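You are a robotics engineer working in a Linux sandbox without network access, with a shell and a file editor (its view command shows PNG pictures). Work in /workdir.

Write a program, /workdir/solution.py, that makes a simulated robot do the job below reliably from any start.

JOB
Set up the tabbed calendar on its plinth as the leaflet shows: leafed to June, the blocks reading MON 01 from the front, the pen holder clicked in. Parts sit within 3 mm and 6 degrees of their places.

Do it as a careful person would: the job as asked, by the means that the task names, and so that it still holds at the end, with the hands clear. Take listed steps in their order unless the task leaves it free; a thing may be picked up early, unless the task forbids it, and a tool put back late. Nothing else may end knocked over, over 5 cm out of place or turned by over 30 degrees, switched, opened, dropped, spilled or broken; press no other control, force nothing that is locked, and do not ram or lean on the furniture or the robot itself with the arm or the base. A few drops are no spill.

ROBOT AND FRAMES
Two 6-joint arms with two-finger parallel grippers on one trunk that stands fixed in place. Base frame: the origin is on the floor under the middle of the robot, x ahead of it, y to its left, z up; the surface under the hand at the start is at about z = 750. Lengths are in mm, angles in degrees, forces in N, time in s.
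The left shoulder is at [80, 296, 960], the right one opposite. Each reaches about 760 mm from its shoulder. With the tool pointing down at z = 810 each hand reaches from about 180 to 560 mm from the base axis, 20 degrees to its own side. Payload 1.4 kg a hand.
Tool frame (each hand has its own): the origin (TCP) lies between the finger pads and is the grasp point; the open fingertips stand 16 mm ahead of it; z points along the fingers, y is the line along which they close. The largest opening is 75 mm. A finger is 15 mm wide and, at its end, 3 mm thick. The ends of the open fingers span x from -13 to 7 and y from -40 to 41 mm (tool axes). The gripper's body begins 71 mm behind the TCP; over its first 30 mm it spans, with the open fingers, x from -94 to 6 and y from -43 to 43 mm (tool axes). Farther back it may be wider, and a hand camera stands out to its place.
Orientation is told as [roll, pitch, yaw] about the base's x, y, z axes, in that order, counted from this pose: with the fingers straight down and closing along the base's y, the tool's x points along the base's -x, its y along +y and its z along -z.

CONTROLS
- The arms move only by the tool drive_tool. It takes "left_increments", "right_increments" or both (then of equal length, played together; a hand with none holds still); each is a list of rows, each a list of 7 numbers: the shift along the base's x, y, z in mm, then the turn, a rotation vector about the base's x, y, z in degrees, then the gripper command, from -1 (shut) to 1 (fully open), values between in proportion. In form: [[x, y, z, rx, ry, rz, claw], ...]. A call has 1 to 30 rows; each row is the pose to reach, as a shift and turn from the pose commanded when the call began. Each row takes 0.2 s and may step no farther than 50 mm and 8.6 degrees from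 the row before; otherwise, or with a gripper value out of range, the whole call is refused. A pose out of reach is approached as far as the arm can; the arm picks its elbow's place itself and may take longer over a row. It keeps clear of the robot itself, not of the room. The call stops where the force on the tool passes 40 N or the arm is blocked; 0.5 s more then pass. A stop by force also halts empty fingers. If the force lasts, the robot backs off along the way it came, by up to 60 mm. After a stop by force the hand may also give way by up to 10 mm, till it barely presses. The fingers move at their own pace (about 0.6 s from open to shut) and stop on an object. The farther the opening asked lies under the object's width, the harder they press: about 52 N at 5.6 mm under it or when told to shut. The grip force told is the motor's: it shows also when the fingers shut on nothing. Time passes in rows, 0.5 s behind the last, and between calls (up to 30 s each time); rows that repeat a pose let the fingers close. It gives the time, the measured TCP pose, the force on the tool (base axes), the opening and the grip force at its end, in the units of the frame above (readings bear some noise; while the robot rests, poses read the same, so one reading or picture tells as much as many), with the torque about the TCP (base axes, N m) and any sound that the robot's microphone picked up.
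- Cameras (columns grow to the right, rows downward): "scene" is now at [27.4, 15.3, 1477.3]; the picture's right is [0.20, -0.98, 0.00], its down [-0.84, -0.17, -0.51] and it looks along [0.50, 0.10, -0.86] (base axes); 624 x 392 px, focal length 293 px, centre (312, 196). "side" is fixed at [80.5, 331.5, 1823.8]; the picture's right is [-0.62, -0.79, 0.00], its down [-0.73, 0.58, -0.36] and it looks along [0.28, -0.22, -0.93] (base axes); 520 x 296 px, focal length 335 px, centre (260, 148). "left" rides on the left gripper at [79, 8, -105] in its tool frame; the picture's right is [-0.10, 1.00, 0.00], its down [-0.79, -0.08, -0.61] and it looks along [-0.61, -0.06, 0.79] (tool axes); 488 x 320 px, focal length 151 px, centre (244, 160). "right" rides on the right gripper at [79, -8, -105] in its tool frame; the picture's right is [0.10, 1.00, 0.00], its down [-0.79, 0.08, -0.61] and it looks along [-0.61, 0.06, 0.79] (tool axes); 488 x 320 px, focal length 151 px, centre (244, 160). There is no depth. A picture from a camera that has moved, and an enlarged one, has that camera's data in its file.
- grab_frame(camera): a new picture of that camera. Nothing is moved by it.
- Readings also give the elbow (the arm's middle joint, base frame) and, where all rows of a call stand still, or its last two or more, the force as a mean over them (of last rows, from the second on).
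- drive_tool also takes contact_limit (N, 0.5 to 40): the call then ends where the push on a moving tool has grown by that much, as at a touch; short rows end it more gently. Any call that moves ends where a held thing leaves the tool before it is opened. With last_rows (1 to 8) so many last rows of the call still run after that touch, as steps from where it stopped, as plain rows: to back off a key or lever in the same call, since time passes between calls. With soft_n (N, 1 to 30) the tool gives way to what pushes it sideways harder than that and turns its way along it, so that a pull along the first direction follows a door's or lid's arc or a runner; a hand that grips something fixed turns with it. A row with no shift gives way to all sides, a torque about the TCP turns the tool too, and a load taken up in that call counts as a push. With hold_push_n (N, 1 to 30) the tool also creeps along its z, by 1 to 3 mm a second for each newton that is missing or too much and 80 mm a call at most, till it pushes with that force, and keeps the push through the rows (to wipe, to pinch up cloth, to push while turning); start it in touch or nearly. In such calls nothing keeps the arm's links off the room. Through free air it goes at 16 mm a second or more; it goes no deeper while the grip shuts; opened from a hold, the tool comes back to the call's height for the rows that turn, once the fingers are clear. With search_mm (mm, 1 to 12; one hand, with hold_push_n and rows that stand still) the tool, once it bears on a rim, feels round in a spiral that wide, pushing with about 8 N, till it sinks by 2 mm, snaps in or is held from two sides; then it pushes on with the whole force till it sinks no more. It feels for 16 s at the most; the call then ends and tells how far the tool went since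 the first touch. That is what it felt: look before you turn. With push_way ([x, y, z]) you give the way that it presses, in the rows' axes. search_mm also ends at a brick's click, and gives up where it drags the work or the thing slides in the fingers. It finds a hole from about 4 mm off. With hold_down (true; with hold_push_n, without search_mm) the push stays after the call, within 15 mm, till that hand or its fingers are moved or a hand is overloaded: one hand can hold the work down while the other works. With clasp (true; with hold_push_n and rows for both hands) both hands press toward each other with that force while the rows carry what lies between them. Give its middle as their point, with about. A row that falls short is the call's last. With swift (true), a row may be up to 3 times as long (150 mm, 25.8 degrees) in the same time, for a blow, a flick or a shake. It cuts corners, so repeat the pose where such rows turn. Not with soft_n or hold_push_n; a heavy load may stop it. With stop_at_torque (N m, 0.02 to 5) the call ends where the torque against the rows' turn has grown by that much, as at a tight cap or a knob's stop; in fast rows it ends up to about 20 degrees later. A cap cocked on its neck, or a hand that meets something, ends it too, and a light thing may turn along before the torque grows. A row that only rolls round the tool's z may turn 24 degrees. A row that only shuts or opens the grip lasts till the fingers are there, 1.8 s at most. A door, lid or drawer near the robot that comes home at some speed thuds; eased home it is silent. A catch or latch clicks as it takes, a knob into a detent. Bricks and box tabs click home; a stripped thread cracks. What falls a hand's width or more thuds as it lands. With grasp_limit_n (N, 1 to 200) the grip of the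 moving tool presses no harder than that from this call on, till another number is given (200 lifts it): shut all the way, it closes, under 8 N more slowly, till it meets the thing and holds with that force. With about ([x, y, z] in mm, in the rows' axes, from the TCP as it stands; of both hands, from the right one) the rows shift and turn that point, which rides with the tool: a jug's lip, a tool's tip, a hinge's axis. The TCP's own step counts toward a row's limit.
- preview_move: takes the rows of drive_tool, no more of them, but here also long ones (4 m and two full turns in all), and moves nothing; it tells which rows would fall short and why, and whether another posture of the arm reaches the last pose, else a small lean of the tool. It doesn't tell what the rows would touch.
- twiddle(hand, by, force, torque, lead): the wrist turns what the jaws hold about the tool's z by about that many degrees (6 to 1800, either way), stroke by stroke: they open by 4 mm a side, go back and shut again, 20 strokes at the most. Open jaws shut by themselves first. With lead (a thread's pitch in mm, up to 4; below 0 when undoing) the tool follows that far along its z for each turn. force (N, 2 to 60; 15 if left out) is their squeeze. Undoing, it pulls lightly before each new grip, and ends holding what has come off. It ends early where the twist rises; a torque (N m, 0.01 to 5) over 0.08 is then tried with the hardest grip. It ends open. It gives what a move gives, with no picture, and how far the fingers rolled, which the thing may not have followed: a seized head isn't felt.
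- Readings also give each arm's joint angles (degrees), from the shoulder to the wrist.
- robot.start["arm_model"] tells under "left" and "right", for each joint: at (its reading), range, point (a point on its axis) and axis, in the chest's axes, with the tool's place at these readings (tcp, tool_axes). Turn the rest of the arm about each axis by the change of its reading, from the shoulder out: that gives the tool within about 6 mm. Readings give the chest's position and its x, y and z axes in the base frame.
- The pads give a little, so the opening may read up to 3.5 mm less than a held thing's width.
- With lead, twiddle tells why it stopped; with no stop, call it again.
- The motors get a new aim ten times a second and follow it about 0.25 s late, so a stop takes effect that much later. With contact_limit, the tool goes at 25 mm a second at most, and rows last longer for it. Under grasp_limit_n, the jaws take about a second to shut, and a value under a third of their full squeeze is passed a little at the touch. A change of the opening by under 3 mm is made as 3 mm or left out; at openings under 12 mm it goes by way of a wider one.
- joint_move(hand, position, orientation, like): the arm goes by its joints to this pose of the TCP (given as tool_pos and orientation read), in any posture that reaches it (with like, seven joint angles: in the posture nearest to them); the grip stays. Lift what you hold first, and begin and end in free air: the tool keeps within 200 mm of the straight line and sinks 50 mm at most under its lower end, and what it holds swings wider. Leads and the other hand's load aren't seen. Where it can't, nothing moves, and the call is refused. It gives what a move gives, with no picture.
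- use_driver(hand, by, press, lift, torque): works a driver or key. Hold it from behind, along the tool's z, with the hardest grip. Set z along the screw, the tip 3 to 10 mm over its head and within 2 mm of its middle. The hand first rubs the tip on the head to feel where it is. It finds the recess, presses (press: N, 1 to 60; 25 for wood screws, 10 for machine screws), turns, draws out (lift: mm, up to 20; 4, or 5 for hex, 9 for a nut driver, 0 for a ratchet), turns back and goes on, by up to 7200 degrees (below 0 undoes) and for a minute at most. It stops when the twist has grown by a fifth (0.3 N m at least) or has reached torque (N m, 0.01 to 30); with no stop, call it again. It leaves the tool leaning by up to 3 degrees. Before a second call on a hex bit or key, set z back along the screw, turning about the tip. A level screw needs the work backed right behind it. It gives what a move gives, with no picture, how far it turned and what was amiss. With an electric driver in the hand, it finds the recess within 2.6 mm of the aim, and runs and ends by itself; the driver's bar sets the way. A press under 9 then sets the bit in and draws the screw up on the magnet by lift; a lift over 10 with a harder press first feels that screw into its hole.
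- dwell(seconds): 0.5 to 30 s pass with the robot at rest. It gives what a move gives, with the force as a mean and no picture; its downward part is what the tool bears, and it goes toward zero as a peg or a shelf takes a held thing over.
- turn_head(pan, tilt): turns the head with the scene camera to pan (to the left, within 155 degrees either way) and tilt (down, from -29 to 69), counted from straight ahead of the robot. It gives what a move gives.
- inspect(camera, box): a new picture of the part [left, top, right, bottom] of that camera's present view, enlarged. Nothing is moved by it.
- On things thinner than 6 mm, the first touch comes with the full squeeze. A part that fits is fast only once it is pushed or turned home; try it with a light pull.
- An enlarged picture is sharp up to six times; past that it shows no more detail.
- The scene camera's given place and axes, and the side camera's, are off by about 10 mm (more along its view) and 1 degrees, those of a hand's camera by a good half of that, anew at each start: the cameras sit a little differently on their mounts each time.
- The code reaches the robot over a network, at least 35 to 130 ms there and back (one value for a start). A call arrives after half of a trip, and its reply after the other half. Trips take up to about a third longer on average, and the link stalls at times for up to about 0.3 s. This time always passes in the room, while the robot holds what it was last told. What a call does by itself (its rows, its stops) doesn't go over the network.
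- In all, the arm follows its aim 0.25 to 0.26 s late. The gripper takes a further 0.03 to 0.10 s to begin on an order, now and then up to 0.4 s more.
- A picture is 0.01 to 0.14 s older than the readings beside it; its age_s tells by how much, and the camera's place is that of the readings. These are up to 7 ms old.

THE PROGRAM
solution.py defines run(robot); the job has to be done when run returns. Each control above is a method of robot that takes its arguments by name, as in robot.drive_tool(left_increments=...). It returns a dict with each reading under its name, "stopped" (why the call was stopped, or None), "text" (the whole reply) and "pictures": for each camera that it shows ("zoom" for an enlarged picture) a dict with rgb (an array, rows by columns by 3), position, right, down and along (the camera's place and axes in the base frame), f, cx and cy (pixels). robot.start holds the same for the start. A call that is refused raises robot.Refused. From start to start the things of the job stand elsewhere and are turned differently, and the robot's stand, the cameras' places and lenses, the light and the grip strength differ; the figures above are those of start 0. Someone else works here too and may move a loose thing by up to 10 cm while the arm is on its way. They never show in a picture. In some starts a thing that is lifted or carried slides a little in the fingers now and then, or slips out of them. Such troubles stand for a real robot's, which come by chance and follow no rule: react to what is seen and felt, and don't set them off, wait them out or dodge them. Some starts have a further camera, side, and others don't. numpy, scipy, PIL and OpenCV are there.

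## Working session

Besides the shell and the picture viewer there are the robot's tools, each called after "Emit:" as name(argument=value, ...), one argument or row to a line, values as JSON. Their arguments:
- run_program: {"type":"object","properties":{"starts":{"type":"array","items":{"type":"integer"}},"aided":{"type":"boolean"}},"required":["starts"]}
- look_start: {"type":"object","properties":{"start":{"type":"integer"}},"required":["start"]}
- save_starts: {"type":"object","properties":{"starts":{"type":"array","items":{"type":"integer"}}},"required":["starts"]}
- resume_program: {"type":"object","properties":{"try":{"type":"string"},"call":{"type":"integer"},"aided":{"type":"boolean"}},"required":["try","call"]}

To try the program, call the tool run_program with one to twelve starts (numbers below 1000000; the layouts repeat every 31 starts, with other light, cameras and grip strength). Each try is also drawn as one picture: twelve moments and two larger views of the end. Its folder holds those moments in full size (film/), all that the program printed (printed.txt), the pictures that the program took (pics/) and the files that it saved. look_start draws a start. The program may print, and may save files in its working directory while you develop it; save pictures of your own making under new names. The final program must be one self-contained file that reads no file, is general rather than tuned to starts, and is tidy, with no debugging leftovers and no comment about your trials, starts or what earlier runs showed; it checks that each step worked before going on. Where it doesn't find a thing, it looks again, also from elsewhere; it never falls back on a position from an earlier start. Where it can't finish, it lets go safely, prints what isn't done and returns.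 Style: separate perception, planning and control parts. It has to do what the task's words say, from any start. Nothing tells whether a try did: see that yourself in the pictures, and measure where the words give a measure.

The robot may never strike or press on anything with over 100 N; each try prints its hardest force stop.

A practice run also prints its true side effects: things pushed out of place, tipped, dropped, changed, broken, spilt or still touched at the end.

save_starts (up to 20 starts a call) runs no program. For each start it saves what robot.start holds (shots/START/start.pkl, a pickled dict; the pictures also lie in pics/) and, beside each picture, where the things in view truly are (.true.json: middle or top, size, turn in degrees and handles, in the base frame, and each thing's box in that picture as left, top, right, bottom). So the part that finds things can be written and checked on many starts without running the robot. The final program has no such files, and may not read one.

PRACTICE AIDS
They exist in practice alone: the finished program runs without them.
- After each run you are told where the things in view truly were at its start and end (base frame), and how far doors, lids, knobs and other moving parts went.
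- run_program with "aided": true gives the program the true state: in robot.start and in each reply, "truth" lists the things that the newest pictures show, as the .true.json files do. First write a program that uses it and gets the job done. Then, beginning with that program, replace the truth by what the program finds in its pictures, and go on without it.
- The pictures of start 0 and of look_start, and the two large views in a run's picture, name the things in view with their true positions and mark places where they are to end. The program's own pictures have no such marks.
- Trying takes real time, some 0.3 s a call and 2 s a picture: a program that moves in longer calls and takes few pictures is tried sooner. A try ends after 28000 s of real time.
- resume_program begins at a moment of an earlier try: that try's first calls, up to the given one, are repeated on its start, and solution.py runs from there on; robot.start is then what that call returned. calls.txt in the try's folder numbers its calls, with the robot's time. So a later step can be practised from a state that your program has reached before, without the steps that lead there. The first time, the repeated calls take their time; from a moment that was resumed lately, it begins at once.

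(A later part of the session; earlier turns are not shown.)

View /tmp/a.png

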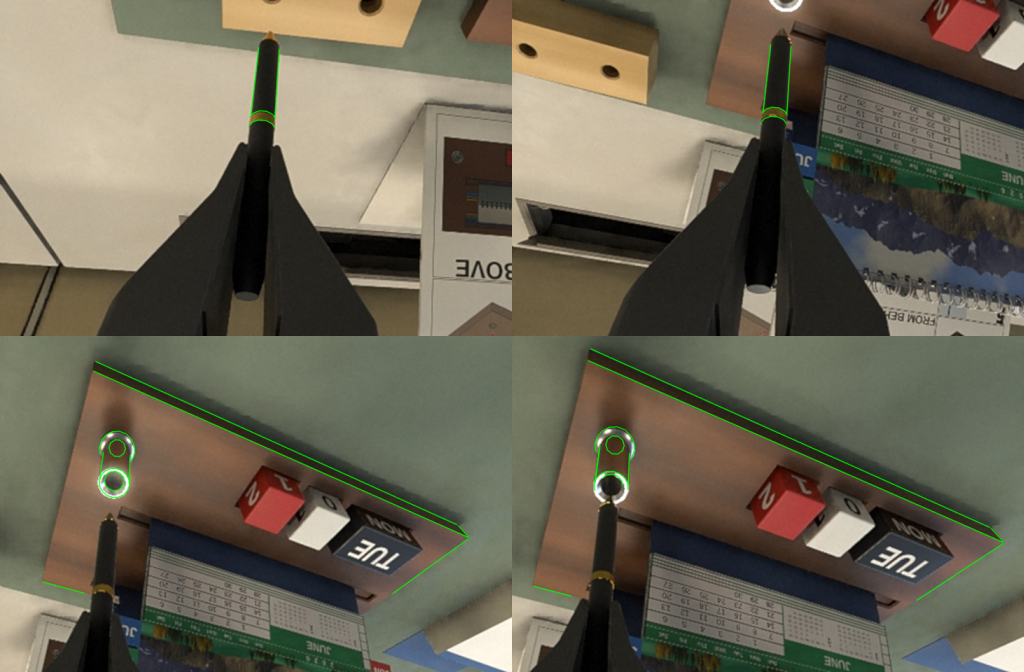

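```bash
cd /workdir && cat src/parts.py
```

```text
from vision import *
# ======================================================================
# The parts: their sizes, and edge models of them
# ======================================================================
PAD_TOP = 755.0
PLINTH_TOP = 773.0

# Plinth frame: origin in the middle of its top, x to its right, y to its back.
PLINTH_LOW, PLINTH_HIGH = np.array([-162.5, -90, -18]), np.array([162.5, 90, 0])
PLINTH_CORNERS = box_corners(PLINTH_LOW, PLINTH_HIGH)
RECESS_DEPTH = 5.0
GROOVES = np.array([[-17.6, -8.1, 0], [-17.6, 72.0, 0]])
GROOVE_SIZE = np.array([268.8, 11.6])
POCKETS = {"weekday": np.array([-79.6, -62.4, 0]), "white": np.array([-22.7, -62.4, 0]),
           "red": np.array([18.3, -62.4, 0])}
HOLE = np.array([134.1, -53.4, 0])

# Block frames: origin in the middle, z up; the weekday block reads MON from -y.
BLOCK_SIZES = {"weekday": np.array([62.0, 30, 30]), "white": np.full(3, 30.0), "red": np.full(3, 30.0)}

# Calendar frame: origin in the middle of the ring axis, x to the right, y from foot to rings,
# z out of the front page.
HALF_WIDTH, FOOT, PAGE_FOOT = 109.0, -171.4, -138.5
TAB_END, TAB_PITCH, TAB_HEIGHT = 133.0, 21.43, 20.1
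EAR_END, EAR_TOP = 128.5, -144.5
FRONT_FACE, BACK_FACE = -1.8, -7.0
HINGE, SPREAD = np.array([0, -8, -4.4]), 27.7
CALENDAR_BOX = ([-TAB_END, FOOT, BACK_FACE], [TAB_END, 7, 5])
BACK_BOARD_BOX = ([-TAB_END, FOOT - HINGE[1], -8], [TAB_END, 0, 1])
BACK_BOARD = offset(*HINGE) @ pose(rx(SPREAD))
STANDING = offset(*GROOVES[0] - [0, 0.2, RECESS_DEPTH]) @ pose(rx(90 - SPREAD / 2)) @ offset(0, -FOOT, 3)
TENT_CORNERS = np.r_[box_corners(*CALENDAR_BOX), transform(BACK_BOARD, box_corners(*BACK_BOARD_BOX))]
JUNE = 5
TAB_COLOURS = np.array([[48, 98, 175], [118, 68, 160], [52, 142, 92],
                        [205, 168, 42], [215, 105, 52], [178, 48, 55]], float)

# Holder, pen and rack frames: origin in the middle of the underside, z up.
SHAPES = {"plinth": [(PLINTH_LOW, PLINTH_HIGH)], "calendar": [CALENDAR_BOX],
          "riser": [([-80, -140, -45], [80, -25, BACK_FACE - 1])],
          "rack": [([-55, -25, 0], [55, 25, 34])],
          "holder": [([-12, -12, 0], [12, 12, 14]), ([-9, -9, 14], [9, 9, 56])],
          "pen": [([-5, -5, 0], [5, 5, 134])],
          **{name: [(-size / 2, size / 2)] for name, size in BLOCK_SIZES.items()}}

PEG_RADIUS, PEG_LENGTH = 5.0, 10.0
RACK_PLACES = {"holder": offset(-28, 0, 24), "pen": offset(30, 0, 5)}
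SUNK_LENGTHS = {("holder", "rack"): 10, ("holder", "plinth"): 10, ("pen", "rack"): 36, ("pen", "plinth"): 50}
ROD_PLAY = {("holder", "rack"): (1, 1, 0.7, 0.7, 0.7, 0.1), ("holder", "plinth"): (0.5, 0.5, 0.5, 3, 3, 0.1),
            ("pen", "rack"): (1, 1, 0.7, 2, 2, 0.1), ("pen", "plinth"): (0.8, 0.8, 0.5, 3, 3, 0.1)}

# Where the loose parts are to end, in the plinth's frame.
SEATS = {**{name: offset(*pocket + 9.3 * Z) for name, pocket in POCKETS.items()},
         "holder": offset(*HOLE - PEG_LENGTH * Z), "pen": offset(*HOLE + 6 * Z)}

PAD_CORNERS = np.array([[-430.0, -160, 0], [430, -160, 0], [430, 160, 0], [-430, 160, 0]])
PAD_THICKNESS = 5.0
PATCHES = {"pad": Patch([0, 0, 0], [860, 320], [-0.135, -0.045, -0.55], [0.06, 0.07, 0.3]),
           "plinth": Patch([0, 0, 0], [325, 180], [0.23, -0.15, -0.7], [0.08, 0.09, 0.35]),
           "calendar": Patch([0, -155, 0], [218, 33], [-0.35, 0.45, -0.8], [0.14, 0.14, 0.3]),
           "rack": Patch([0, 0, 26], [110, 54], [0.19, -0.34, -0.45], [0.08, 0.1, 0.35]),
           "weekday": Patch([0, 0, 7], [62, 36], [-0.045, 0.06, -1.35], [0.06, 0.06, 0.35]),
           "white": Patch([0, 0, 15], [28, 28], [-0.03, 0.045, 0.25], [0.05, 0.05, 0.14]),
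           "red": Patch([0, 0, 8], [32, 32], [0.9, 0, -0.8], [0.25, 0.15, 0.4])}

PAD_TINT = unit([-1, -0.7, -0.9])
WOOD_TINT = unit([1, -1, 0])
BOARD_TINT = unit([-1, -0.2, 1.2])


def chroma(colour):
    return unit(colour - np.mean(colour, -1, keepdims=True))


def pad_edges():
    """The pad's outline against the desk; in front, that is its lower edge."""
    edges = Edges(25)
    for k, inward in enumerate((Y, -X, -Y, X)):
        edges.rim(PAD_CORNERS[[k, (k + 1) % 4]] - (k == 0) * PAD_THICKNESS * Z, Z, inward, PAD_TINT)
    return edges


def add_recess(edges, centre, size):
    """The rim of a rectangular recess, and the foot of each wall that can be seen."""
    corners = centre + np.array([[-1, -1, 0], [1, -1, 0], [1, 1, 0], [-1, 1, 0]]) * np.r_[size, 0] / 2
    for k, wall in enumerate((Y, -X, -Y, X)):
        a, b = corners[k], corners[(k + 1) % 4]
        sunk = 2.2 * wall - 4.7 * Z
        edges.line(a, b, (Z, wall), wall - Z, DARKER, trim=1.5)
        edges.line(a, b, (Z, -wall), wall, DARKER, trim=1.5)
        edges.line(a + sunk, b + sunk, (wall - 0.15 * Z, (size[1 - k % 2] - 2) * Z - 5 * wall), Z, DARKER, trim=2.5)


def plinth_edges(piece):
    edges = Edges(piece).box(PLINTH_LOW, PLINTH_HIGH, WOOD_TINT, crease=DARKER)
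    for groove in GROOVES:
        add_recess(edges, groove, GROOVE_SIZE)
    for name, pocket in POCKETS.items():
        add_recess(edges, pocket, BLOCK_SIZES[name][:2] + [3.5, 4.2])
    return edges.add(Edges().ring(-0.8, 5.5, DARKER, count=10), offset(*HOLE))


def page_height(month, y):
    return 1 + (3.7 - 0.42 * month) * y / PAGE_FOOT


def tab_corners(month):
    """The corners of a month's tab (January is 0) while its leaf lies on the front board."""
    side = 1 - 2 * (month % 2)
    low = PAGE_FOOT + month // 2 * TAB_PITCH
    corners = np.array([[HALF_WIDTH, low, 0], [TAB_END, low, 0],
                        [TAB_END, low + TAB_HEIGHT, 0], [HALF_WIDTH, low + TAB_HEIGHT, 0]]) * [side, 1, 1]
    corners[:, 2] = page_height(month, corners[:, 1])
    return corners


def calendar_edges(first_month=0):
    """The front of the calendar, with the leaves from this month on."""
    edges = Edges(15)
    span = np.array([-X, X]) * HALF_WIDTH
    edges.line(*span + [0, FOOT, FRONT_FACE], (Z, Y), Y, BOARD_TINT)
    edges.line(*span + [0, FOOT, FRONT_FACE], (Z, -Y), Y, BOARD_TINT)
    if first_month == 0:
        edges.rim(span + Z, Z, -Y, LIGHTER)
        edges.rim(span + [0, -74.7, 3.0], Z, Y, LIGHTER)
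        edges.rim([[-100, -99.6, 3.7], [-3, -99.6, 3.7]], Z, -Y, LIGHTER)
        edges.rim([[1, -86.0, 3.3], [105, -86.0, 3.3]], Z, -Y, LIGHTER)
    for month in range(first_month, 12):
        corners = tab_corners(month)
        for k in range(4):
            a, b = corners[k], corners[(k + 1) % 4]
            edges.rim([a, b], Z, unit(corners.mean(0) - (a + b) / 2), chroma(TAB_COLOURS[month % 6]))
    return edges


def tab_square(month):
    corners = tab_corners(month)
    return pose(rx(-1.5), corners.mean(0) + np.sign(corners[0, 0]) * X)


def printed_calendar(view, frame, month):
    """The calendar's front at this month, with the print that a view shows of its tabs and its page."""
    tabs = [tab_square(each) for each in range(month, 12)]
    page = [pose(rx(-1.5), [x, y, page_height(month, y)]) for x in range(-96, 97, 16) for y in range(-126, -15, 15)]
    squares = np.array(tabs + page)
    patterns = flat_pictures(view, frame @ squares, Prints.HALF)
    grain = [cv2.cornerMinEigenVal(pattern.mean(-1), 13)[Prints.HALF, Prints.HALF] for pattern in patterns[len(tabs):]]
    chosen = [*range(len(tabs)), *len(tabs) + np.argsort(grain)[-45:]]
    model = calendar_edges(month)
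    model.prints = Prints(squares[chosen], [patterns[k] for k in chosen])
    return model


def tab_shows(view, prints, frame, month):
    """Whether a month's tab, with its colour and its name, lies in front."""
    tab = prints[month:month + 1]
    likeness = max((found[2] for found in tab.matches(view, frame, 2)), default=0)
    colour = flat_pictures(view, frame @ tab.squares, Prints.HALF)[0].mean((0, 1))
    return likeness > 0.6 and chroma(colour) @ chroma(tab.patterns[0].mean((0, 1))) > 0.85


# Letters as strokes between the points of a 9 x 9 grid. A face is given by its turn from the
# block's top, its text, the height and middle of that text, and each letter's middle and width.
STROKES = {"0": "30 11 04 17 38 58 77 84 71 50 30", "1": "06 48 40,00 80", "2": "06 17 38 58 77 86 75 22 00 80",
           "3": "07 38 58 87 86 54 34,54 83 81 50 30 01", "5": "78 18 04 35 55 84 82 71 50 30 01",
           "7": "08 88 87 54 30", "M": "00 08 18 40 78 88 80", "N": "00 08 80 88", "T": "08 88,48 40",
           "U": "08 03 11 30 50 71 83 88", "E": "88 08 00 80,04 74", "W": "08 20 48 60 88",
           "D": "00 08 48 77 84 71 40 00", "O": "30 11 04 17 38 58 77 84 71 50 30"}
SIDES = [rz(90 * k) @ rx(90) for k in range(4)]
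FACES = {"weekday": [(SIDES[0], "MON", 13.6, 2.0, [(-14.7, 13.5), (0.7, 13.7), (15.6, 11.7)]),
                     (np.eye(3), "TUE", 15.6, 2.4, [(-15.4, 13.2), (-0.6, 13.0), (15.1, 12.5)]),
                     (SIDES[2], "WED", 13.6, 2.0, [(-13.7, 18.5), (1.9, 10.7), (14.9, 11.0)])],
         **{name: [(side, digit, 17.0, 2.2, [(0, 12)]) for side, digit in zip(SIDES, digits)]
            for name, digits in (("white", "0123"), ("red", "1257"))}}
BLOCK_COLOURS = {"weekday": np.array([30.0, 30, 32]), "white": np.array([210.0, 208, 200]), "red": np.array([170.0, 40, 42])}
BLOCK_TINTS = {"weekday": DARKER, "white": PLAIN, "red": chroma(BLOCK_COLOURS["red"])}


def block_lettering(name):
    ink = np.full(3, 25.0 if name == "white" else 210.0) - BLOCK_COLOURS[name]
    squares, patterns = [], []
    for rotation, text, height, level, places in FACES[name]:
        face = np.zeros((8 * 31, 8 * 63), np.float32)
        for letter, (middle, width) in zip(text, places):
            for stroke in STROKES[letter].split(","):
                points = np.array([[int(x), int(y)] for x, y in stroke.split()]) / 8 - 0.5
                points = points * [width - 3, height - 3] + [31.5 + middle, 15.5 + level]
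                cv2.polylines(face, [np.int32(8 * points)], False, 1, 24)
        face = cv2.GaussianBlur(cv2.resize(face, (63, 31), interpolation=cv2.INTER_AREA), (0, 0), 0.8)
        for x in (round(middle) for middle, _ in places):
            squares.append(pose(rotation) @ offset(x, 2, 15))
            patterns.append(np.float32(face[8:27, 22 + x:41 + x, None] * ink))
    return Prints(squares, patterns)


def block_symmetries(name):
    """The turns that leave a block's outline as it is; no turn comes first."""
    turns = sorted(Rotation.create_group("O").as_matrix().round(), key=np.trace, reverse=True)
    return [pose(each) for each in turns if np.allclose(np.abs(each) @ BLOCK_SIZES[name], BLOCK_SIZES[name])]


def locate_block(view, name, guess, doubt, floor):
    """Fits a block's outline above the height floor, and reads from its lettering which way it lies.

    Gives the fit, and how strongly the lettering speaks for it: 0.2 is a clear reading.
    """
    lettering = BLOCK_LETTERING[name]
    frame = locate(view, EDGES[name].above(guess, floor), guess, doubt).frame
    scores = [sum(max(likeness - 0.55, -0.25) * min(facing / 0.3, 1)
                  for _, _, likeness, facing in lettering.matches(view, frame @ each, 1))
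              for each in BLOCK_SYMMETRIES[name]]
    best = int(np.argmax(scores)) if max(scores) > scores[0] + 0.1 and max(scores) > 0.1 else 0
    guess, frame = (each @ BLOCK_SYMMETRIES[name][best] for each in (guess, frame))
    sources = [(view, EDGES[name].above(guess, floor)), (view, lettering)]
    return fit_pose(sources, guess, doubt, (1.5, 1), frame), scores[best]


def holder_edges():
    edges = Edges(8).tube(16, 54, 9.1, PLAIN).ring(55.6, 9.1, PLAIN).ring(53, 6.0, DARKER, count=12)
    return edges.ring(12, 12, PLAIN, facing=X + 0.3 * Z)


def pen_edges():
    edges = Edges(10).tube(12, 59, 4.8, DARKER).tube(66, 126, 5, DARKER).ring(134, 3.3, DARKER, facing=Z - X, count=8)
    for height, side in ((60, Z), (65, -Z)):
        edges.ring(height, 5.1, unit([1, 0.7, 0]), facing=X, side=side, count=12)
    return edges


# Tool frame. The outline of the finger on the +y side, with y counted from its pad.
FINGER_INNER = np.array([[-10.3, 0.8, 13.8], [-18.0, 0.8, 5.8], [-24.5, 0.8, -3.2],
                         [-31.6, 0.8, -15.2], [-39.3, 0.8, -27.2], [-43.0, 0.8, -33.2]])
FINGER_OUTER = np.array([[4.4, 2.5, 14.8], [4.4, 4.0, 6.8], [4.3, 5.9, -3.2], [4.6, 7.5, -13.2],
                         [4.9, 11.5, -23.2], [4.8, 15.8, -33.2], [4.7, 20.1, -43.2]])
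FINGER_HULL = np.array([[5, 0, 16], [-11, 0, 16], [5, 3, 16], [5, 8, -13], [5, 28, -60],
                        [5, 0, -60], [-25, 0, -3], [-60, 0, -58], [-60, 28, -60]], float)
FINGERTIP = np.array([-3.0, 0, 16])


def finger_points(points, side, opening):
    return (points + [0, opening / 2, 0]) * [1, side, 1]


def finger_edges(opening):
    edges = Edges(6)
    for side in (1, -1):
        edges.rim(finger_points(FINGER_INNER, side, opening), [3, 0, -4], side * Y, DARKER, trim=0.3)
        edges.rim(finger_points(FINGER_OUTER, side, opening), [3, 0, -4], -side * Y, DARKER, trim=0.3)
    return edges


EDGES = {"plinth": plinth_edges(14), "calendar": calendar_edges(0), "holder": holder_edges(), "pen": pen_edges(),
         "rack": Edges(10).box(*SHAPES["rack"][0], unit([1, 0.3, -1.2]), crease=DARKER),
         **{name: Edges(6).box(0.3 - size / 2, size / 2 - 0.3, BLOCK_TINTS[name]) for name, size in BLOCK_SIZES.items()}}
FINE_PLINTH_EDGES = plinth_edges(7)
PLINTH_WITH_HOLDER = plinth_edges(7).add(EDGES["holder"], SEATS["holder"])
BLOCK_LETTERING = {name: block_lettering(name) for name in BLOCK_SIZES}
BLOCK_SYMMETRIES = {name: block_symmetries(name) for name in BLOCK_SIZES}
PAD_EDGES = pad_edges()
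```

```bash
cd /workdir && grep -H "hover pen" runs/*/log.txt | sed -E 's/ +/ /g' | cut -c1-190; grep -H "hover holder" runs/04[1-9]*/log.txt runs/05*/log.txt | sed -E 's/ +/ /g' | cut -c1-190 | awk -F: '!s[$1]++'
```

```text
runs/041_start0/log.txt:## hover pen right true-believed [ 0. -2.4 -1.3] tilt 1 0 toolz [-0.1 0.2 -1. ] grip [ 0.2 0.3 1.4 -0.3 0.9 -0. ] call 406
runs/045_start13/log.txt:## hover pen right true-believed [ 1.3 -0.9 -2.1] tilt 2 0 toolz [ 0.2 0.1 -1. ] grip [ 2.5 0.2 -3.3 -0.1 0.4 -0. ] call 74
runs/045_start13/log.txt:## hover pen right true-believed [ 3.1 -0.5 -2.1] tilt 2 0 toolz [ 0.1 0.1 -1. ] grip [11.1 0.2 -1.9 -0.1 5.6 -0. ] call 116
runs/047_start12/log.txt:## hover pen right true-believed [ 3.7 -2.9 -0.2] tilt 1 0 toolz [-0.3 0.1 -1. ] grip [-0.4 0. -0.6 0. -0.3 0. ] call 519
runs/047_start15/log.txt:## hover pen right true-believed [ 1.7 0.7 -0.9] tilt 0 0 toolz [-0.3 0.1 -1. ] grip [ 0.2 0.2 0.8 -0.1 0.2 0. ] call 404
runs/047_start5/log.txt:## hover pen right true-believed [ 1.6 -0.3 -2.4] tilt 1 0 toolz [-0.3 0.1 -1. ] grip [-0.5 0. -2.8 0.1 -0.6 0. ] call 365
runs/049_start1/log.txt:## hover pen right true-believed [ 1.8 -0.3 -1.5] tilt 1 0 toolz [-0.3 0.1 -1. ] grip [-0.1 -0.1 -2.4 0.1 -0.3 -0. ] call 413
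runs/049_start4/log.txt:## hover pen right true-believed [ 2.2 -1.1 -1. ] tilt 1 0 toolz [-0.3 0.1 -1. ] grip [-1.1 -0. -2.8 0.1 -0.9 0. ] call 594
runs/049_start8/log.txt:## hover pen right true-believed [ 0.4 -1.8 -1. ] tilt 1 0 toolz [ 0.2 0.2 -1. ] grip [-0.1 -0.2 -3.1 0.1 -0.4 -0. ] call 385
runs/050_start7/log.txt:## hover pen right true-believed [ 0.4 2.3 -5.9] tilt 3 1 toolz [-0.1 0.3 -1. ] grip [-1.1 -0.2 -2.4 -0. -0.8 -0. ] call 84
runs/041_start0/log.txt:## hover holder right true-believed [ 3.5 -0.4 1.8] tilt 4 0 toolz [-0.3 -0. -1. ] grip [-0.8 -0.4 -1.1 0.4 -2.7 -0. ] call 363
runs/041_start13/log.txt:## hover holder right true-believed [-0.6 -1.7 -1. ] tilt 1 0 toolz [ 0. 0. -1.] grip [-2.3 0. -1.5 0.1 -0.2 0. ] call 304
runs/045_start13/log.txt:## hover holder right true-believed [ 0.3 -0.1 0.4] tilt 15 15 toolz [ 0. 0.2 -1. ] grip [-0.5 0.1 -2.2 -0.3 0.1 -0. ] call 35
runs/047_start12/log.txt:## hover holder right true-believed [ 2.1 0.9 -3.6] tilt 15 14 toolz [-0.2 0.2 -1. ] grip [ 0.6 0.1 -1.7 -0.1 0.5 -0. ] call 468
runs/047_start15/log.txt:## hover holder right true-believed [-1.3 0.1 0.3] tilt 15 15 toolz [-0.1 0.2 -1. ] grip [-0.2 0.1 -0.3 -0.1 0. -0. ] call 362
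runs/047_start5/log.txt:## hover holder right true-believed [ 0. 1.4 -1.3] tilt 15 15 toolz [-0.2 0.2 -1. ] grip [ 0. -0. 0.5 0. 0.4 0. ] call 326
runs/049_start1/log.txt:## hover holder right true-believed [3.6 0. 1.3] tilt 15 15 toolz [-0.3 0.2 -0.9] grip [-1. -0.6 1.8 0.4 0.3 0. ] call 342
runs/049_start2/log.txt:## hover holder right true-believed [ 0.8 2.9 -3.1] tilt 17 15 toolz [-0. 0.7 -0.7] grip [ 2. -0.1 -2.1 0.1 -4.3 -0. ] call 655
runs/049_start3/log.txt:## hover holder right true-believed [-0.9 0.1 -5.2] tilt 17 15 toolz [-0. 0.7 -0.8] grip [-5.6 1.7 -0. -0.2 -1.3 0.1] call 378
runs/049_start4/log.txt:## hover holder right true-believed [-2.5 -1.2 2.6] tilt 16 15 toolz [-0.1 0.2 -1. ] grip [-0.2 -0. 0.5 -0. 1.3 -0. ] call 527
runs/049_start6/log.txt:## hover holder right true-believed [-1. 0.7 -2.2] tilt 16 15 toolz [-0. 0.7 -0.8] grip [ 1.9 -0. -5.5 0.1 -1.9 -0. ] call 295
runs/049_start7/log.txt:## hover holder right true-believed [ 4.5 4.1 -1.7] tilt 17 15 toolz [ 0. 0.7 -0.7] grip [-1.4 0.2 1.7 -0. -0.1 0. ] call 339
runs/049_start8/log.txt:## hover holder right true-believed [ 0.5 0.6 -2. ] tilt 16 15 toolz [-0. 0.3 -1. ] grip [-0.2 0.3 -3.4 -0.1 -1.2 0. ] call 344
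runs/049_start9/log.txt:## hover holder right true-believed [ 2.3 -3.1 -5.2] tilt 16 14 toolz [-0.2 0.7 -0.7] grip [-14.5 1.2 -2.1 -0.3 -6.2 0.1] call 361
runs/050_start7/log.txt:## hover holder right true-believed [-0. 0.4 1.1] tilt 16 15 toolz [ 0.1 0.4 -0.9] grip [-1.1 0.2 0.2 0. -1.3 -0. ] call 33
```

```bash
cd /workdir && cat src/arms.py
```

```text
from parts import *
# ======================================================================
# Control: kinematics, and a hand that makes up for friction and offsets
# ======================================================================
ROW_MM, ROW_DEGREES = 44.0, 7.6
FULL_OPENING = 75.0
FINE = (0.7, 0.7, 1.0, 1.0, 1.0, 0.7)


class Chain:
    """The kinematics of one arm."""

    MOVING = [0, 1, 3, 4, 5, 6]
    STRAIGHT_ELBOW = 26.0

    def __init__(self, model, chest):
        self.rest = np.array(model["at"])[self.MOVING]
        self.low, self.high = np.array(model["range"])[self.MOVING].T
        self.points = transform(chest, np.array(model["point"])[self.MOVING])
        self.axes = unit(np.array(model["axis"])[self.MOVING] @ chest[:3, :3].T)
        self.tool = chest @ pose(nearest_rotation(np.array(model["tool_axes"]).T), model["tcp"])
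        self.skews = np.cross(np.eye(3), self.axes[:, None])
        self.squares = self.skews @ self.skews

    def links(self, joints):
        """The tool's pose, and a point on each joint's axis with that axis."""
        angles = np.radians(joints - self.rest)[:, None, None]
        turns = np.eye(3) + np.sin(angles) * self.skews + (1 - np.cos(angles)) * self.squares
        rotation, shift, points, axes = np.eye(3), np.zeros(3), np.zeros((6, 3)), np.zeros((6, 3))
        for k in range(6):
            points[k], axes[k] = rotation @ self.points[k] + shift, rotation @ self.axes[k]
            rotation = rotation @ turns[k]
            shift = points[k] - rotation @ self.points[k]
        return pose(rotation, shift) @ self.tool, points, axes

    def forward(self, joints):
        return self.links(joints)[0]

    def jacobian(self, joints, point):
        """How a point that rides on the tool shifts and turns for a degree of each joint."""
        _, points, axes = self.links(joints)
        return np.r_[np.radians(np.cross(axes, point - points)).T, axes.T]

    def solve(self, goal, seed):
        """The joint angles nearest to this pose, and by how many mm they miss it."""
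        joints = np.array(seed, float)
        for _ in range(30):
            tool, points, axes = self.links(joints)
            miss = difference(goal, tool) * [1, 1, 1, 3, 3, 3]
            if length(miss) < 0.02:
                break
            slope = np.r_[np.radians(np.cross(axes, tool[:3, 3] - points)).T, 3 * axes.T]
            step = np.linalg.solve(slope.T @ slope + 0.02 * np.eye(6), slope.T @ miss)
            moved = np.clip(joints + step * min(1, 25 / np.abs(step).max()), self.low, self.high)
            if length(moved - joints) < 0.002:
                break
            joints = moved
        return joints, length(miss)

    def room(self, joints):
        """Degrees to the nearest end of a joint's range, or to an elbow too straight to be steered well."""
        return float(min(*(joints - self.low), *(self.high - joints), joints[2] - self.STRAIGHT_ELBOW))

    def within_range(self, joints, spare):
        low = np.where(np.arange(6) == 2, self.STRAIGHT_ELBOW, self.low)
        return np.clip(joints, low + spare, self.high - spare)

    def telling_part(self, joints, change):
        """A change of the joints without the part that hardly moves the tool."""
        slope = self.jacobian(joints, place_of(self.forward(joints))) * np.repeat([1, 4], 3)[:, None]
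        return np.linalg.solve(slope.T @ slope + 2 * np.eye(6), slope.T @ slope @ change)


class Link:
    """The robot, its newest readings, and all that it has heard."""

    def __init__(self, robot):
        self.robot = robot
        self.readings, self.sounds = dict(robot.start), ""

    def call(self, control, **arguments):
        reply = getattr(self.robot, control)(**arguments)
        self.readings.update(reply)
        self.sounds += str(reply.get("heard", ""))
        return reply

    def picture(self, camera, box=None):
        if box is None:
            return self.call("grab_frame", camera=camera)["pictures"][camera]
        return self.call("inspect", camera=camera, box=[int(edge) for edge in box])["pictures"]["zoom"]


class Hand:
    """One arm. Poses are true ones: the motors' readings corrected by the offsets learnt so far."""

    DEAD_BAND = np.array([0.33, 0.75, 0.6, 0.45, 0.45, 0.55])
    RIPPLE = np.array([0.07, 0.15, 0.15, 0.14, 0.14, 0.15])
    STIFFNESS = np.array([80.0, 80, 80, 10, 10, 10])
    POSE_NOISE = np.array([1.5, 1.5, 1.5, 0.3, 0.3, 0.3])
    OFFSET_DOUBT = np.array([1.2, 0.7, 0.8, 3.5, 2.5, 3.5, 18, 14, 8])

    def __init__(self, link, name):
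        self.link, self.name = link, name
        readings = link.readings
        chest = pose(nearest_rotation(np.array(readings["chest axes"]).T), readings["chest position"])
        self.chain = Chain(readings["arm_model"][name], chest)
        self.aim = self.motor_pose()
        self.claw = float(np.clip(2 * self.opening / FULL_OPENING - 1, -1, 1))
        self.leads = np.array([-self.DEAD_BAND, self.DEAD_BAND])
        self.forget_offsets()
        self.halted = None

    def forget_offsets(self):
        self.offsets, self.offset_spread = np.zeros(9), np.diag(self.OFFSET_DOUBT ** 2)

    def reading(self, key):
        return np.array(self.link.readings[f"{self.name}_{key}"], float)

    @property
    def opening(self):
        return float(self.reading("gripper_width"))

    def motor_pose(self):
        rotation = Rotation.from_euler("xyz", self.reading("orientation"), degrees=True).as_matrix()
        return pose(rotation @ TOOL_DOWN, self.reading("tool_pos"))

    @property
    def joints(self):
        return self.chain.solve(self.motor_pose(), self.reading("joint angles")[Chain.MOVING])[0]

    def pose_at(self, joints):
        return shifted(self.chain.forward(joints + self.offsets[:6]), self.offsets[6:])

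    @property
    def pose(self):
        return self.pose_at(self.joints)

    def joints_for(self, goal, seed=None):
        """The motor angles for a true pose, or None if it is out of reach."""
        goal = shifted(goal, -self.offsets[6:])
        for start in (seed, self.chain.rest):
            if start is not None:
                joints, miss = self.chain.solve(goal, start)
                if miss < 0.5:
                    return joints - self.offsets[:6]
        return None

    def room_at(self, goal):
        joints = self.joints_for(goal)
        return -90.0 if joints is None else self.chain.room(joints)

    def offset_slope(self, joints, point):
        return np.c_[self.chain.jacobian(joints, point - self.offsets[6:]), np.eye(6, 3)]

    def spread_at(self, joints, point):
        """The covariance of the pose of a point that rides on the tool."""
        slope = self.offset_slope(joints, point)
        return slope @ self.offset_spread @ slope.T + np.diag(np.square(self.POSE_NOISE))

    def doubt_at(self, point):
        """How far off a thing at this point may seem to the hand: three shifts and three turns."""
        return np.sqrt(np.diag(self.spread_at(self.joints, point))) + np.repeat([2.5, 0.7], 3)

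    def learn_offsets(self, seen, known):
        """Corrects the offsets from the pose at which a part with a known pose was seen."""
        joints, tool = self.joints, self.pose
        slope = self.offset_slope(joints, place_of(tool))
        gain = self.offset_spread @ slope.T @ np.linalg.inv(self.spread_at(joints, place_of(tool)))
        self.offsets += gain @ difference(known @ inverse(seen) @ tool, tool)
        self.offset_spread -= gain @ slope @ self.offset_spread

    def send(self, aims, **options):
        """Drives the motors through these poses. Tells whether the last one was commanded."""
        rows, self.halted = [], None
        for aim in aims:
            before = rows[-1] if rows else self.aim
            step = difference(aim, before)
            count = int(max(length(step[:3]) / 49, length(step[3:]) / 8.4)) + 1
            rows += [nudged(before, step * (k + 1) / count) for k in range(count)]
        for first in range(0, len(rows), 18):
            part = rows[first:first + 18]
            increments = [[*map(float, difference(row, self.aim)), self.claw] for row in part]
            reply = self.link.call("drive_tool", **{f"{self.name}_increments": increments}, **options)
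            self.halted = reply["stopped"] or next((key for key in reply if "out of reach" in key), None)
            self.aim = self.motor_pose() if self.halted else part[-1]
            if self.halted and not reply["stopped"]:
                self.stay()
            if self.halted:
                return False
        return True

    def stay(self):
        """Makes the measured pose the commanded one, which is not known once a row has fallen short."""
        with contextlib.suppress(self.link.robot.Refused):
            self.link.call("joint_move", hand=self.name, position=self.reading("tool_pos").tolist(),
                           orientation=self.reading("orientation").tolist(), like=self.reading("joint angles").tolist())

    def follow(self, path, learn=True, **options):
        """Takes the joints along a path, each commanded ahead by the lead that its friction needs."""
        at, aims = self.joints, []
        for joints in path:
            way = np.clip((joints - at) / 0.08, -1, 1)
            lead = self.leads.mean(0) + way * (self.leads[1] - self.leads[0]) / 2
            aims.append(self.chain.forward(np.clip(joints + lead, self.chain.low + 0.3, self.chain.high - 0.3)))
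            at = joints
        done = self.send(aims, **options)
        if done and learn:
            miss = np.clip(self.chain.telling_part(at, at - self.joints) * np.abs(way), -4, 4)
            own = np.clip(miss, -0.3, 0.3)
            self.leads += miss - own + 0.2 * own
            self.leads[(way > 0).astype(int), np.arange(6)] += 0.35 * own
            half = np.clip((self.leads[1] - self.leads[0]) / 2, 0.5 * self.DEAD_BAND, 1.8 * self.DEAD_BAND)
            self.leads = self.leads.mean(0) + [-half, half]
        return done

    def path_through(self, poses, pace=1.0):
        """Joint angles along straight lines through these poses, or None if one is out of reach."""
        path, before = [self.joints], self.pose
        for goal in poses:
            step = difference(goal, before)
            count = int(max(length(step[:3]) / ROW_MM, length(step[3:]) / ROW_DEGREES) / pace) + 1
            for k in range(count):
                path.append(self.joints_for(nudged(before, step * (k + 1) / count), path[-1]))
                if path[-1] is None:
                    return None
            before = goal
        return path[1:]

    def path_over(self, stops, pace=1.0):
        """Joint angles along straight lines in joint space, eased at the ends of each."""
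        path = [self.joints]
        for end in stops:
            start = path[-1]
            knots = [self.chain.forward(joints) for joints in np.linspace(start, end, 9)]
            steps = np.array([difference(b, a) for a, b in zip(knots, knots[1:])])
            rows = 8 * max(np.linalg.norm(steps[:, :3], axis=1).max() / ROW_MM,
                           np.linalg.norm(steps[:, 3:], axis=1).max() / ROW_DEGREES) / pace
            speeds = np.r_[0.5, np.ones(int(rows)), 0.5]
            path += [start + (end - start) * share for share in np.cumsum(speeds) / speeds.sum()]
        return path[1:]

    def glide(self, *poses, pace=1.0, **options):
        path = self.path_through(poses, pace)
        return path is not None and self.follow(path, **options)

    def swing(self, goal, pace=1.0, **options):
        end = self.joints_for(goal, self.joints)
        return end is not None and self.follow(self.path_over([end], pace), **options)

    def settle(self, goal, point=None, within=FINE, tries=7):
        """Brings a point of the tool frame to its place, moving only the joints that help.

        within gives the error to put up with: three shifts and three turns, in the base axes.
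        """
        carried = offset(*(FINGERTIP if point is None else point))
        weights = 1 / np.array(within, float)
        for attempt in range(tries + 1):
            joints = self.joints
            at = self.pose_at(joints) @ carried
            miss = difference(goal @ carried, at) * weights
            if np.abs(miss).max() < 1 or attempt == tries:
                break
            if np.abs(miss).max() > 8:
                moved = self.glide(goal, pace=0.4)
            else:
                slope = self.chain.jacobian(joints, place_of(at) - self.offsets[6:]) * weights[:, None]
                moved = self.follow([joints + self.steadiest_step(slope, miss)])
            if not moved:
                return False
        return bool(np.abs(miss).max() < 2)

    def steadiest_step(self, slope, miss):
        """The joint step that leaves the least error, given that each joint moved adds its ripple."""
        ripple = (slope ** 2).sum(0) * self.RIPPLE ** 2
        options = []
        for used in list(itertools.product((0.0, 1.0), repeat=6))[1:]:
            part = slope * used
            step = np.linalg.solve(part.T @ part + 0.01 * np.eye(6), part.T @ miss)
            options.append((length(miss - part @ step) ** 2 + ripple @ used, step))
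        return min(options, key=lambda option: option[0])[1]

    def lean(self, shift, rows=1):
        """Commands the hand that much farther, so that it presses on what it touches."""
        return self.send([shifted(self.aim, np.multiply(shift, (k + 1) / rows)) for k in range(rows)])

    def press(self, goal, force, rows=1):
        """Takes each joint past a pose by as much as it gives under this force (N) on the TCP."""
        joints = self.joints_for(goal, self.joints)
        if joints is None:
            return False
        slope = self.chain.jacobian(joints, place_of(self.chain.forward(joints)))[:3]
        give = np.degrees(np.degrees(slope.T @ force) / 1000 / self.STIFFNESS)
        return self.follow(np.linspace(self.joints, joints + give, rows + 1)[1:], learn=False)

    def relax(self):
        """Commands the hand to where it is, so that it does not spring away when it lets go."""
        self.leads = np.array([-self.DEAD_BAND, self.DEAD_BAND])
        return self.send([self.motor_pose()])

    def open_to(self, opening, **options):
        self.claw = float(np.clip(2 * opening / FULL_OPENING - 1, -1, 1))
        return self.send([self.aim], **options)
```

```bash
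cd /workdir && for r in 050_start7 047_start12 047_start15 047_start5 049_start1 049_start4 049_start8; do echo == $r; grep -E "sight_plinth_past_(holder|pen)|hover (pen|holder)|touched|sight_base|sight_rod_pen|measure_grip" runs/$r/log.txt | grep -B9 -m1 "hover pen" | sed -E 's/ +/ /g; s/\[ /[/g' | cut -c1-110 | grep -v "sight_rod_pen 0.[0-4]" | tail -7;  grep -E "sight_plinth_past_(holder)|hover (holder)" runs/$r/log.txt | tail -3 | sed -E 's/ +/ /g; s/\[ /[/g' | cut -c1-90; done
```

```text
== 050_start7
 [29] sight_base 1.0 45 [-5.2 -0.3 1.3 0.1 -0.2 0. ] sp [0.1 0.2 0.3]
 [30] sight_rod_pen 0.9 38 [-0.1 1.8 0.1 1.6 -0.4 0. ] sp [0.3 0.1 0.6]
 [31] measure_grip 0.85 17 [-0.3 0.1 -2.2 0. 0.7 -0. ] sp [0.4 0.2 1.1]
 [32] measure_grip 0.79 15 [-0.1 0.1 -0.2 -0. 0.1 0. ] sp [0.4 0.2 1.1]
 [33] sight_plinth_past_pen 0.78 133 [2.6 0.4 -2.4 0.3 -0.4 0.3] sp [0.1 0.2 0.3]
 [34] sight_plinth_past_pen 0.81 129 [0.2 -0.4 -0.3 0.1 -0.1 -0.1] sp [0.1 0.2 0.2]
## hover pen right true-believed [0.4 2.3 -5.9] tilt 3 1 toolz [-0.1 0.3 -1. ] grip [-1.1 -0.2 -2.4 -0. -0.8 -
 [21] sight_plinth_past_holder 0.85 61 [1.1 -3.8 -0.4 0.3 -0.4 0.3] sp [0.3 0.2 1.1]
 [22] sight_plinth_past_holder 0.68 41 [0.9 0.6 0.3 -0.2 0.1 -0.3] sp [0.3 0.1 0.4]
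## hover holder right true-believed [-0. 0.4 1.1] tilt 16 15 toolz [0.1 0.4 -0.9] grip [-1
== 047_start12
 [143] sight_base 0.94 49 [-1. -6.4 -3.6 -1. 0.4 0.3] sp [0.1 0.1 0.3]
 [144] sight_rod_pen 0.82 27 [0.7 0.5 -0.2 1.4 -0.8 -0. ] sp [0.2 0.3 0.6]
 [145] measure_grip 0.85 17 [-0.1 -0.1 -1. 0.1 0.1 -0. ] sp [0.4 0.2 1.2]
 [146] measure_grip 0.9 18 [-0.1 -0. 0.4 -0. 0.1 0. ] sp [0.4 0.2 1.2]
 [147] sight_plinth_past_pen 0.79 135 [-1.7 0.1 0.7 1. 0.1 0.5] sp [0.1 0.1 0.7]
 [148] sight_plinth_past_pen 0.78 126 [-1. 0.6 -0.1 0.3 -0.1 -0. ] sp [0.1 0.1 0.4]
## hover pen right true-believed [3.7 -2.9 -0.2] tilt 1 0 toolz [-0.3 0.1 -1. ] grip [-0.4 0. -0.6 0. -0.3 0. 
 [135] sight_plinth_past_holder 0.68 48 [-2.7 -1.1 -1.4 0.9 -0.3 0.2] sp [0.3 0.1 1. ]
 [136] sight_plinth_past_holder 0.85 50 [0.5 0.8 0.1 0.1 0. -0.2] sp [0.3 0.2 0.4]
## hover holder right true-believed [2.1 0.9 -3.6] tilt 15 14 toolz [-0.2 0.2 -1. ] grip [
== 047_start15
 [116] sight_base 1.0 46 [-0.7 -3.1 -2.2 -0.6 0.2 0.2] sp [0.1 0.1 0.2]
 [117] sight_rod_pen 0.86 31 [0.7 1.3 0.1 1.6 -0.1 -0. ] sp [0.3 0.2 0.6]
 [118] measure_grip 0.96 24 [0.1 0. 0.3 -0. -0.4 0. ] sp [0.4 0.2 1.2]
 [119] measure_grip 1.0 25 [-0.1 -0. 0.5 -0.1 0.2 0. ] sp [0.4 0.1 1.2]
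 [120] sight_plinth_past_pen 0.81 137 [-2.9 2.4 2.1 1.2 0.4 0.5] sp [0.1 0.1 0.7]
 [121] sight_plinth_past_pen 0.8 125 [0.1 0.1 0. 0.2 -0. -0. ] sp [0.1 0.1 0.4]
## hover pen right true-believed [1.7 0.7 -0.9] tilt 0 0 toolz [-0.3 0.1 -1. ] grip [0.2 0.2 0.8 -0.1 0.2 0. ]
 [108] sight_plinth_past_holder 1.0 45 [-4.1 -1.1 -1.4 0.4 0.1 0.5] sp [0.2 0.2 1. ]
 [109] sight_plinth_past_holder 0.73 46 [0.9 -0.5 0. -0. 0. -0.2] sp [0.2 0.1 0.4]
## hover holder right true-believed [-1.3 0.1 0.3] tilt 15 15 toolz [-0.1 0.2 -1. ] grip [
== 047_start5
 [114] sight_base 0.96 51 [-0.8 -2.3 -3.4 -0.7 0.4 -0.2] sp [0.1 0.1 0.3]
 [115] sight_rod_pen 0.88 30 [0.7 2.5 0.2 0.3 -0.3 0. ] sp [0.3 0.2 0.6]
 [116] measure_grip 0.96 24 [-0.1 -0.1 -2.8 0. 0.4 -0. ] sp [0.4 0.2 1.1]
 [117] measure_grip 0.92 23 [-0.1 -0.2 0.1 0.1 0.2 -0. ] sp [0.4 0.2 1.1]
 [118] sight_plinth_past_pen 0.81 137 [-0.5 1.8 2.7 1.3 0.3 0.3] sp [0.1 0.1 0.6]
 [119] sight_plinth_past_pen 0.81 130 [1.2 -1.9 0.1 0.3 0. -0.3] sp [0.1 0.1 0.4]
## hover pen right true-believed [1.6 -0.3 -2.4] tilt 1 0 toolz [-0.3 0.1 -1. ] grip [-0.5 0. -2.8 0.1 -0.6 0.
 [106] sight_plinth_past_holder 0.67 60 [-3.3 1.5 -2.7 0.3 -0.2 0.3] sp [0.2 0.1 0.7]
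 [107] sight_plinth_past_holder 0.78 46 [1.2 0.3 0.2 -0. 0. -0.2] sp [0.3 0.2 0.4]
## hover holder right true-believed [0. 1.4 -1.3] tilt 15 15 toolz [-0.2 0.2 -1. ] grip [0
== 049_start1
 [124] sight_base 0.99 44 [0. -3.1 -1.3 -0.8 0.2 -0.1] sp [0.2 0.2 0.4]
 [125] sight_rod_pen 0.91 39 [0.7 1.3 0.2 2.1 -0.7 -0. ] sp [0.2 0.2 0.6]
 [126] measure_grip 0.78 21 [-0.1 0.1 -2.3 0. 0.2 -0. ] sp [0.4 0.2 1.1]
 [127] measure_grip 0.89 24 [-0.2 -0.2 -0.1 0.1 0.2 -0. ] sp [0.4 0.2 1.1]
 [128] sight_plinth_past_pen 0.84 143 [-1.3 2.7 2.1 0.9 0.1 0.2] sp [0.1 0.1 0.7]
 [129] sight_plinth_past_pen 0.82 126 [0.8 -2.2 -0.1 0.3 0.1 -0.2] sp [0.1 0.1 0.4]
## hover pen right true-believed [1.8 -0.3 -1.5] tilt 1 0 toolz [-0.3 0.1 -1. ] grip [-0.1 -0.1 -2.4 0.1 -0.3 
 [116] sight_plinth_past_holder 0.63 55 [-2. 1.8 -0.6 0.3 -0.1 0. ] sp [0.3 0.2 0.8]
 [117] sight_plinth_past_holder 0.63 55 [1.7 -1.8 0.3 -0.1 0.2 -0.2] sp [0.2 0.2 0.3]
## hover holder right true-believed [5.7 1.1 0.2] tilt 18 15 toolz [-0.5 -0. -0.9] grip [-
== 049_start4
 [323] sight_base 0.99 45 [-2.3 -3.4 -2.4 -0.5 0.4 0.1] sp [0.1 0.2 0.2]
 [324] sight_rod_pen 0.89 39 [0.7 1.6 0. 1.6 -0.6 -0. ] sp [0.3 0.1 0.6]
 [325] measure_grip 0.93 25 [-0.2 0. -2.9 0. 0.6 -0. ] sp [0.4 0.2 1. ]
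 [326] measure_grip 0.89 24 [-0.2 -0.2 0.2 0.1 0.3 -0. ] sp [0.4 0.2 1.1]
 [327] sight_plinth_past_pen 0.78 135 [-1.2 -0.5 0.7 1. 0.4 0. ] sp [0.1 0.1 0.7]
 [328] sight_plinth_past_pen 0.67 104 [-1.3 2.1 0.1 0. 0. 0.3] sp [0.1 0.1 0.4]
## hover pen right true-believed [2.2 -1.1 -1. ] tilt 1 0 toolz [-0.3 0.1 -1. ] grip [-1.1 -0. -2.8 0.1 -0.9 0
 [315] sight_plinth_past_holder 0.88 42 [-4. -0.5 -0.4 0.2 0.5 0.3] sp [0.2 0.6 1.3]
 [316] sight_plinth_past_holder 0.94 33 [-0.5 0.2 -0. 0. 0.1 0.1] sp [0.2 0.4 0.5]
## hover holder right true-believed [-3.5 -2.3 3.1] tilt 16 15 toolz [-0.3 -0.1 -1. ] grip
== 049_start8
 [140] sight_base 0.97 35 [-0.8 -2.8 -2.1 -0.4 0.5 0.4] sp [0.2 0.3 0.5]
 [141] sight_rod_pen 0.86 29 [0.6 1.1 -0.2 1.6 -0.6 -0. ] sp [0.2 0.2 0.6]
 [142] measure_grip 0.89 24 [-0.2 -0.2 -3. 0.2 0.5 -0.1] sp [0.4 0.2 1.1]
 [143] measure_grip 0.93 25 [0. 0.1 -0.2 -0.1 -0. 0. ] sp [0.4 0.2 1.1]
 [144] sight_plinth_past_pen 0.67 82 [-0.3 -3.1 -0.8 0.1 -0.2 0.3] sp [0.2 0.2 0.6]
 [145] sight_plinth_past_pen 0.71 77 [-0. -0.7 -0.2 0.1 -0.1 -0.1] sp [0.2 0.1 0.4]
## hover pen right true-believed [0.4 -1.8 -1. ] tilt 1 0 toolz [0.2 0.2 -1. ] grip [-0.1 -0.2 -3.1 0.1 -0.4 -
 [132] sight_plinth_past_holder 0.98 44 [-3.4 -0.7 -0.7 0.3 0.1 0.6] sp [0.2 0.2 1.1]
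 [133] sight_plinth_past_holder 0.77 49 [1.1 -1. -0.1 0.2 -0. -0.3] sp [0.2 0.1 0.4]
## hover holder right true-believed [0.5 0.6 -2. ] tilt 16 15 toolz [-0. 0.3 -1. ] grip [-
```

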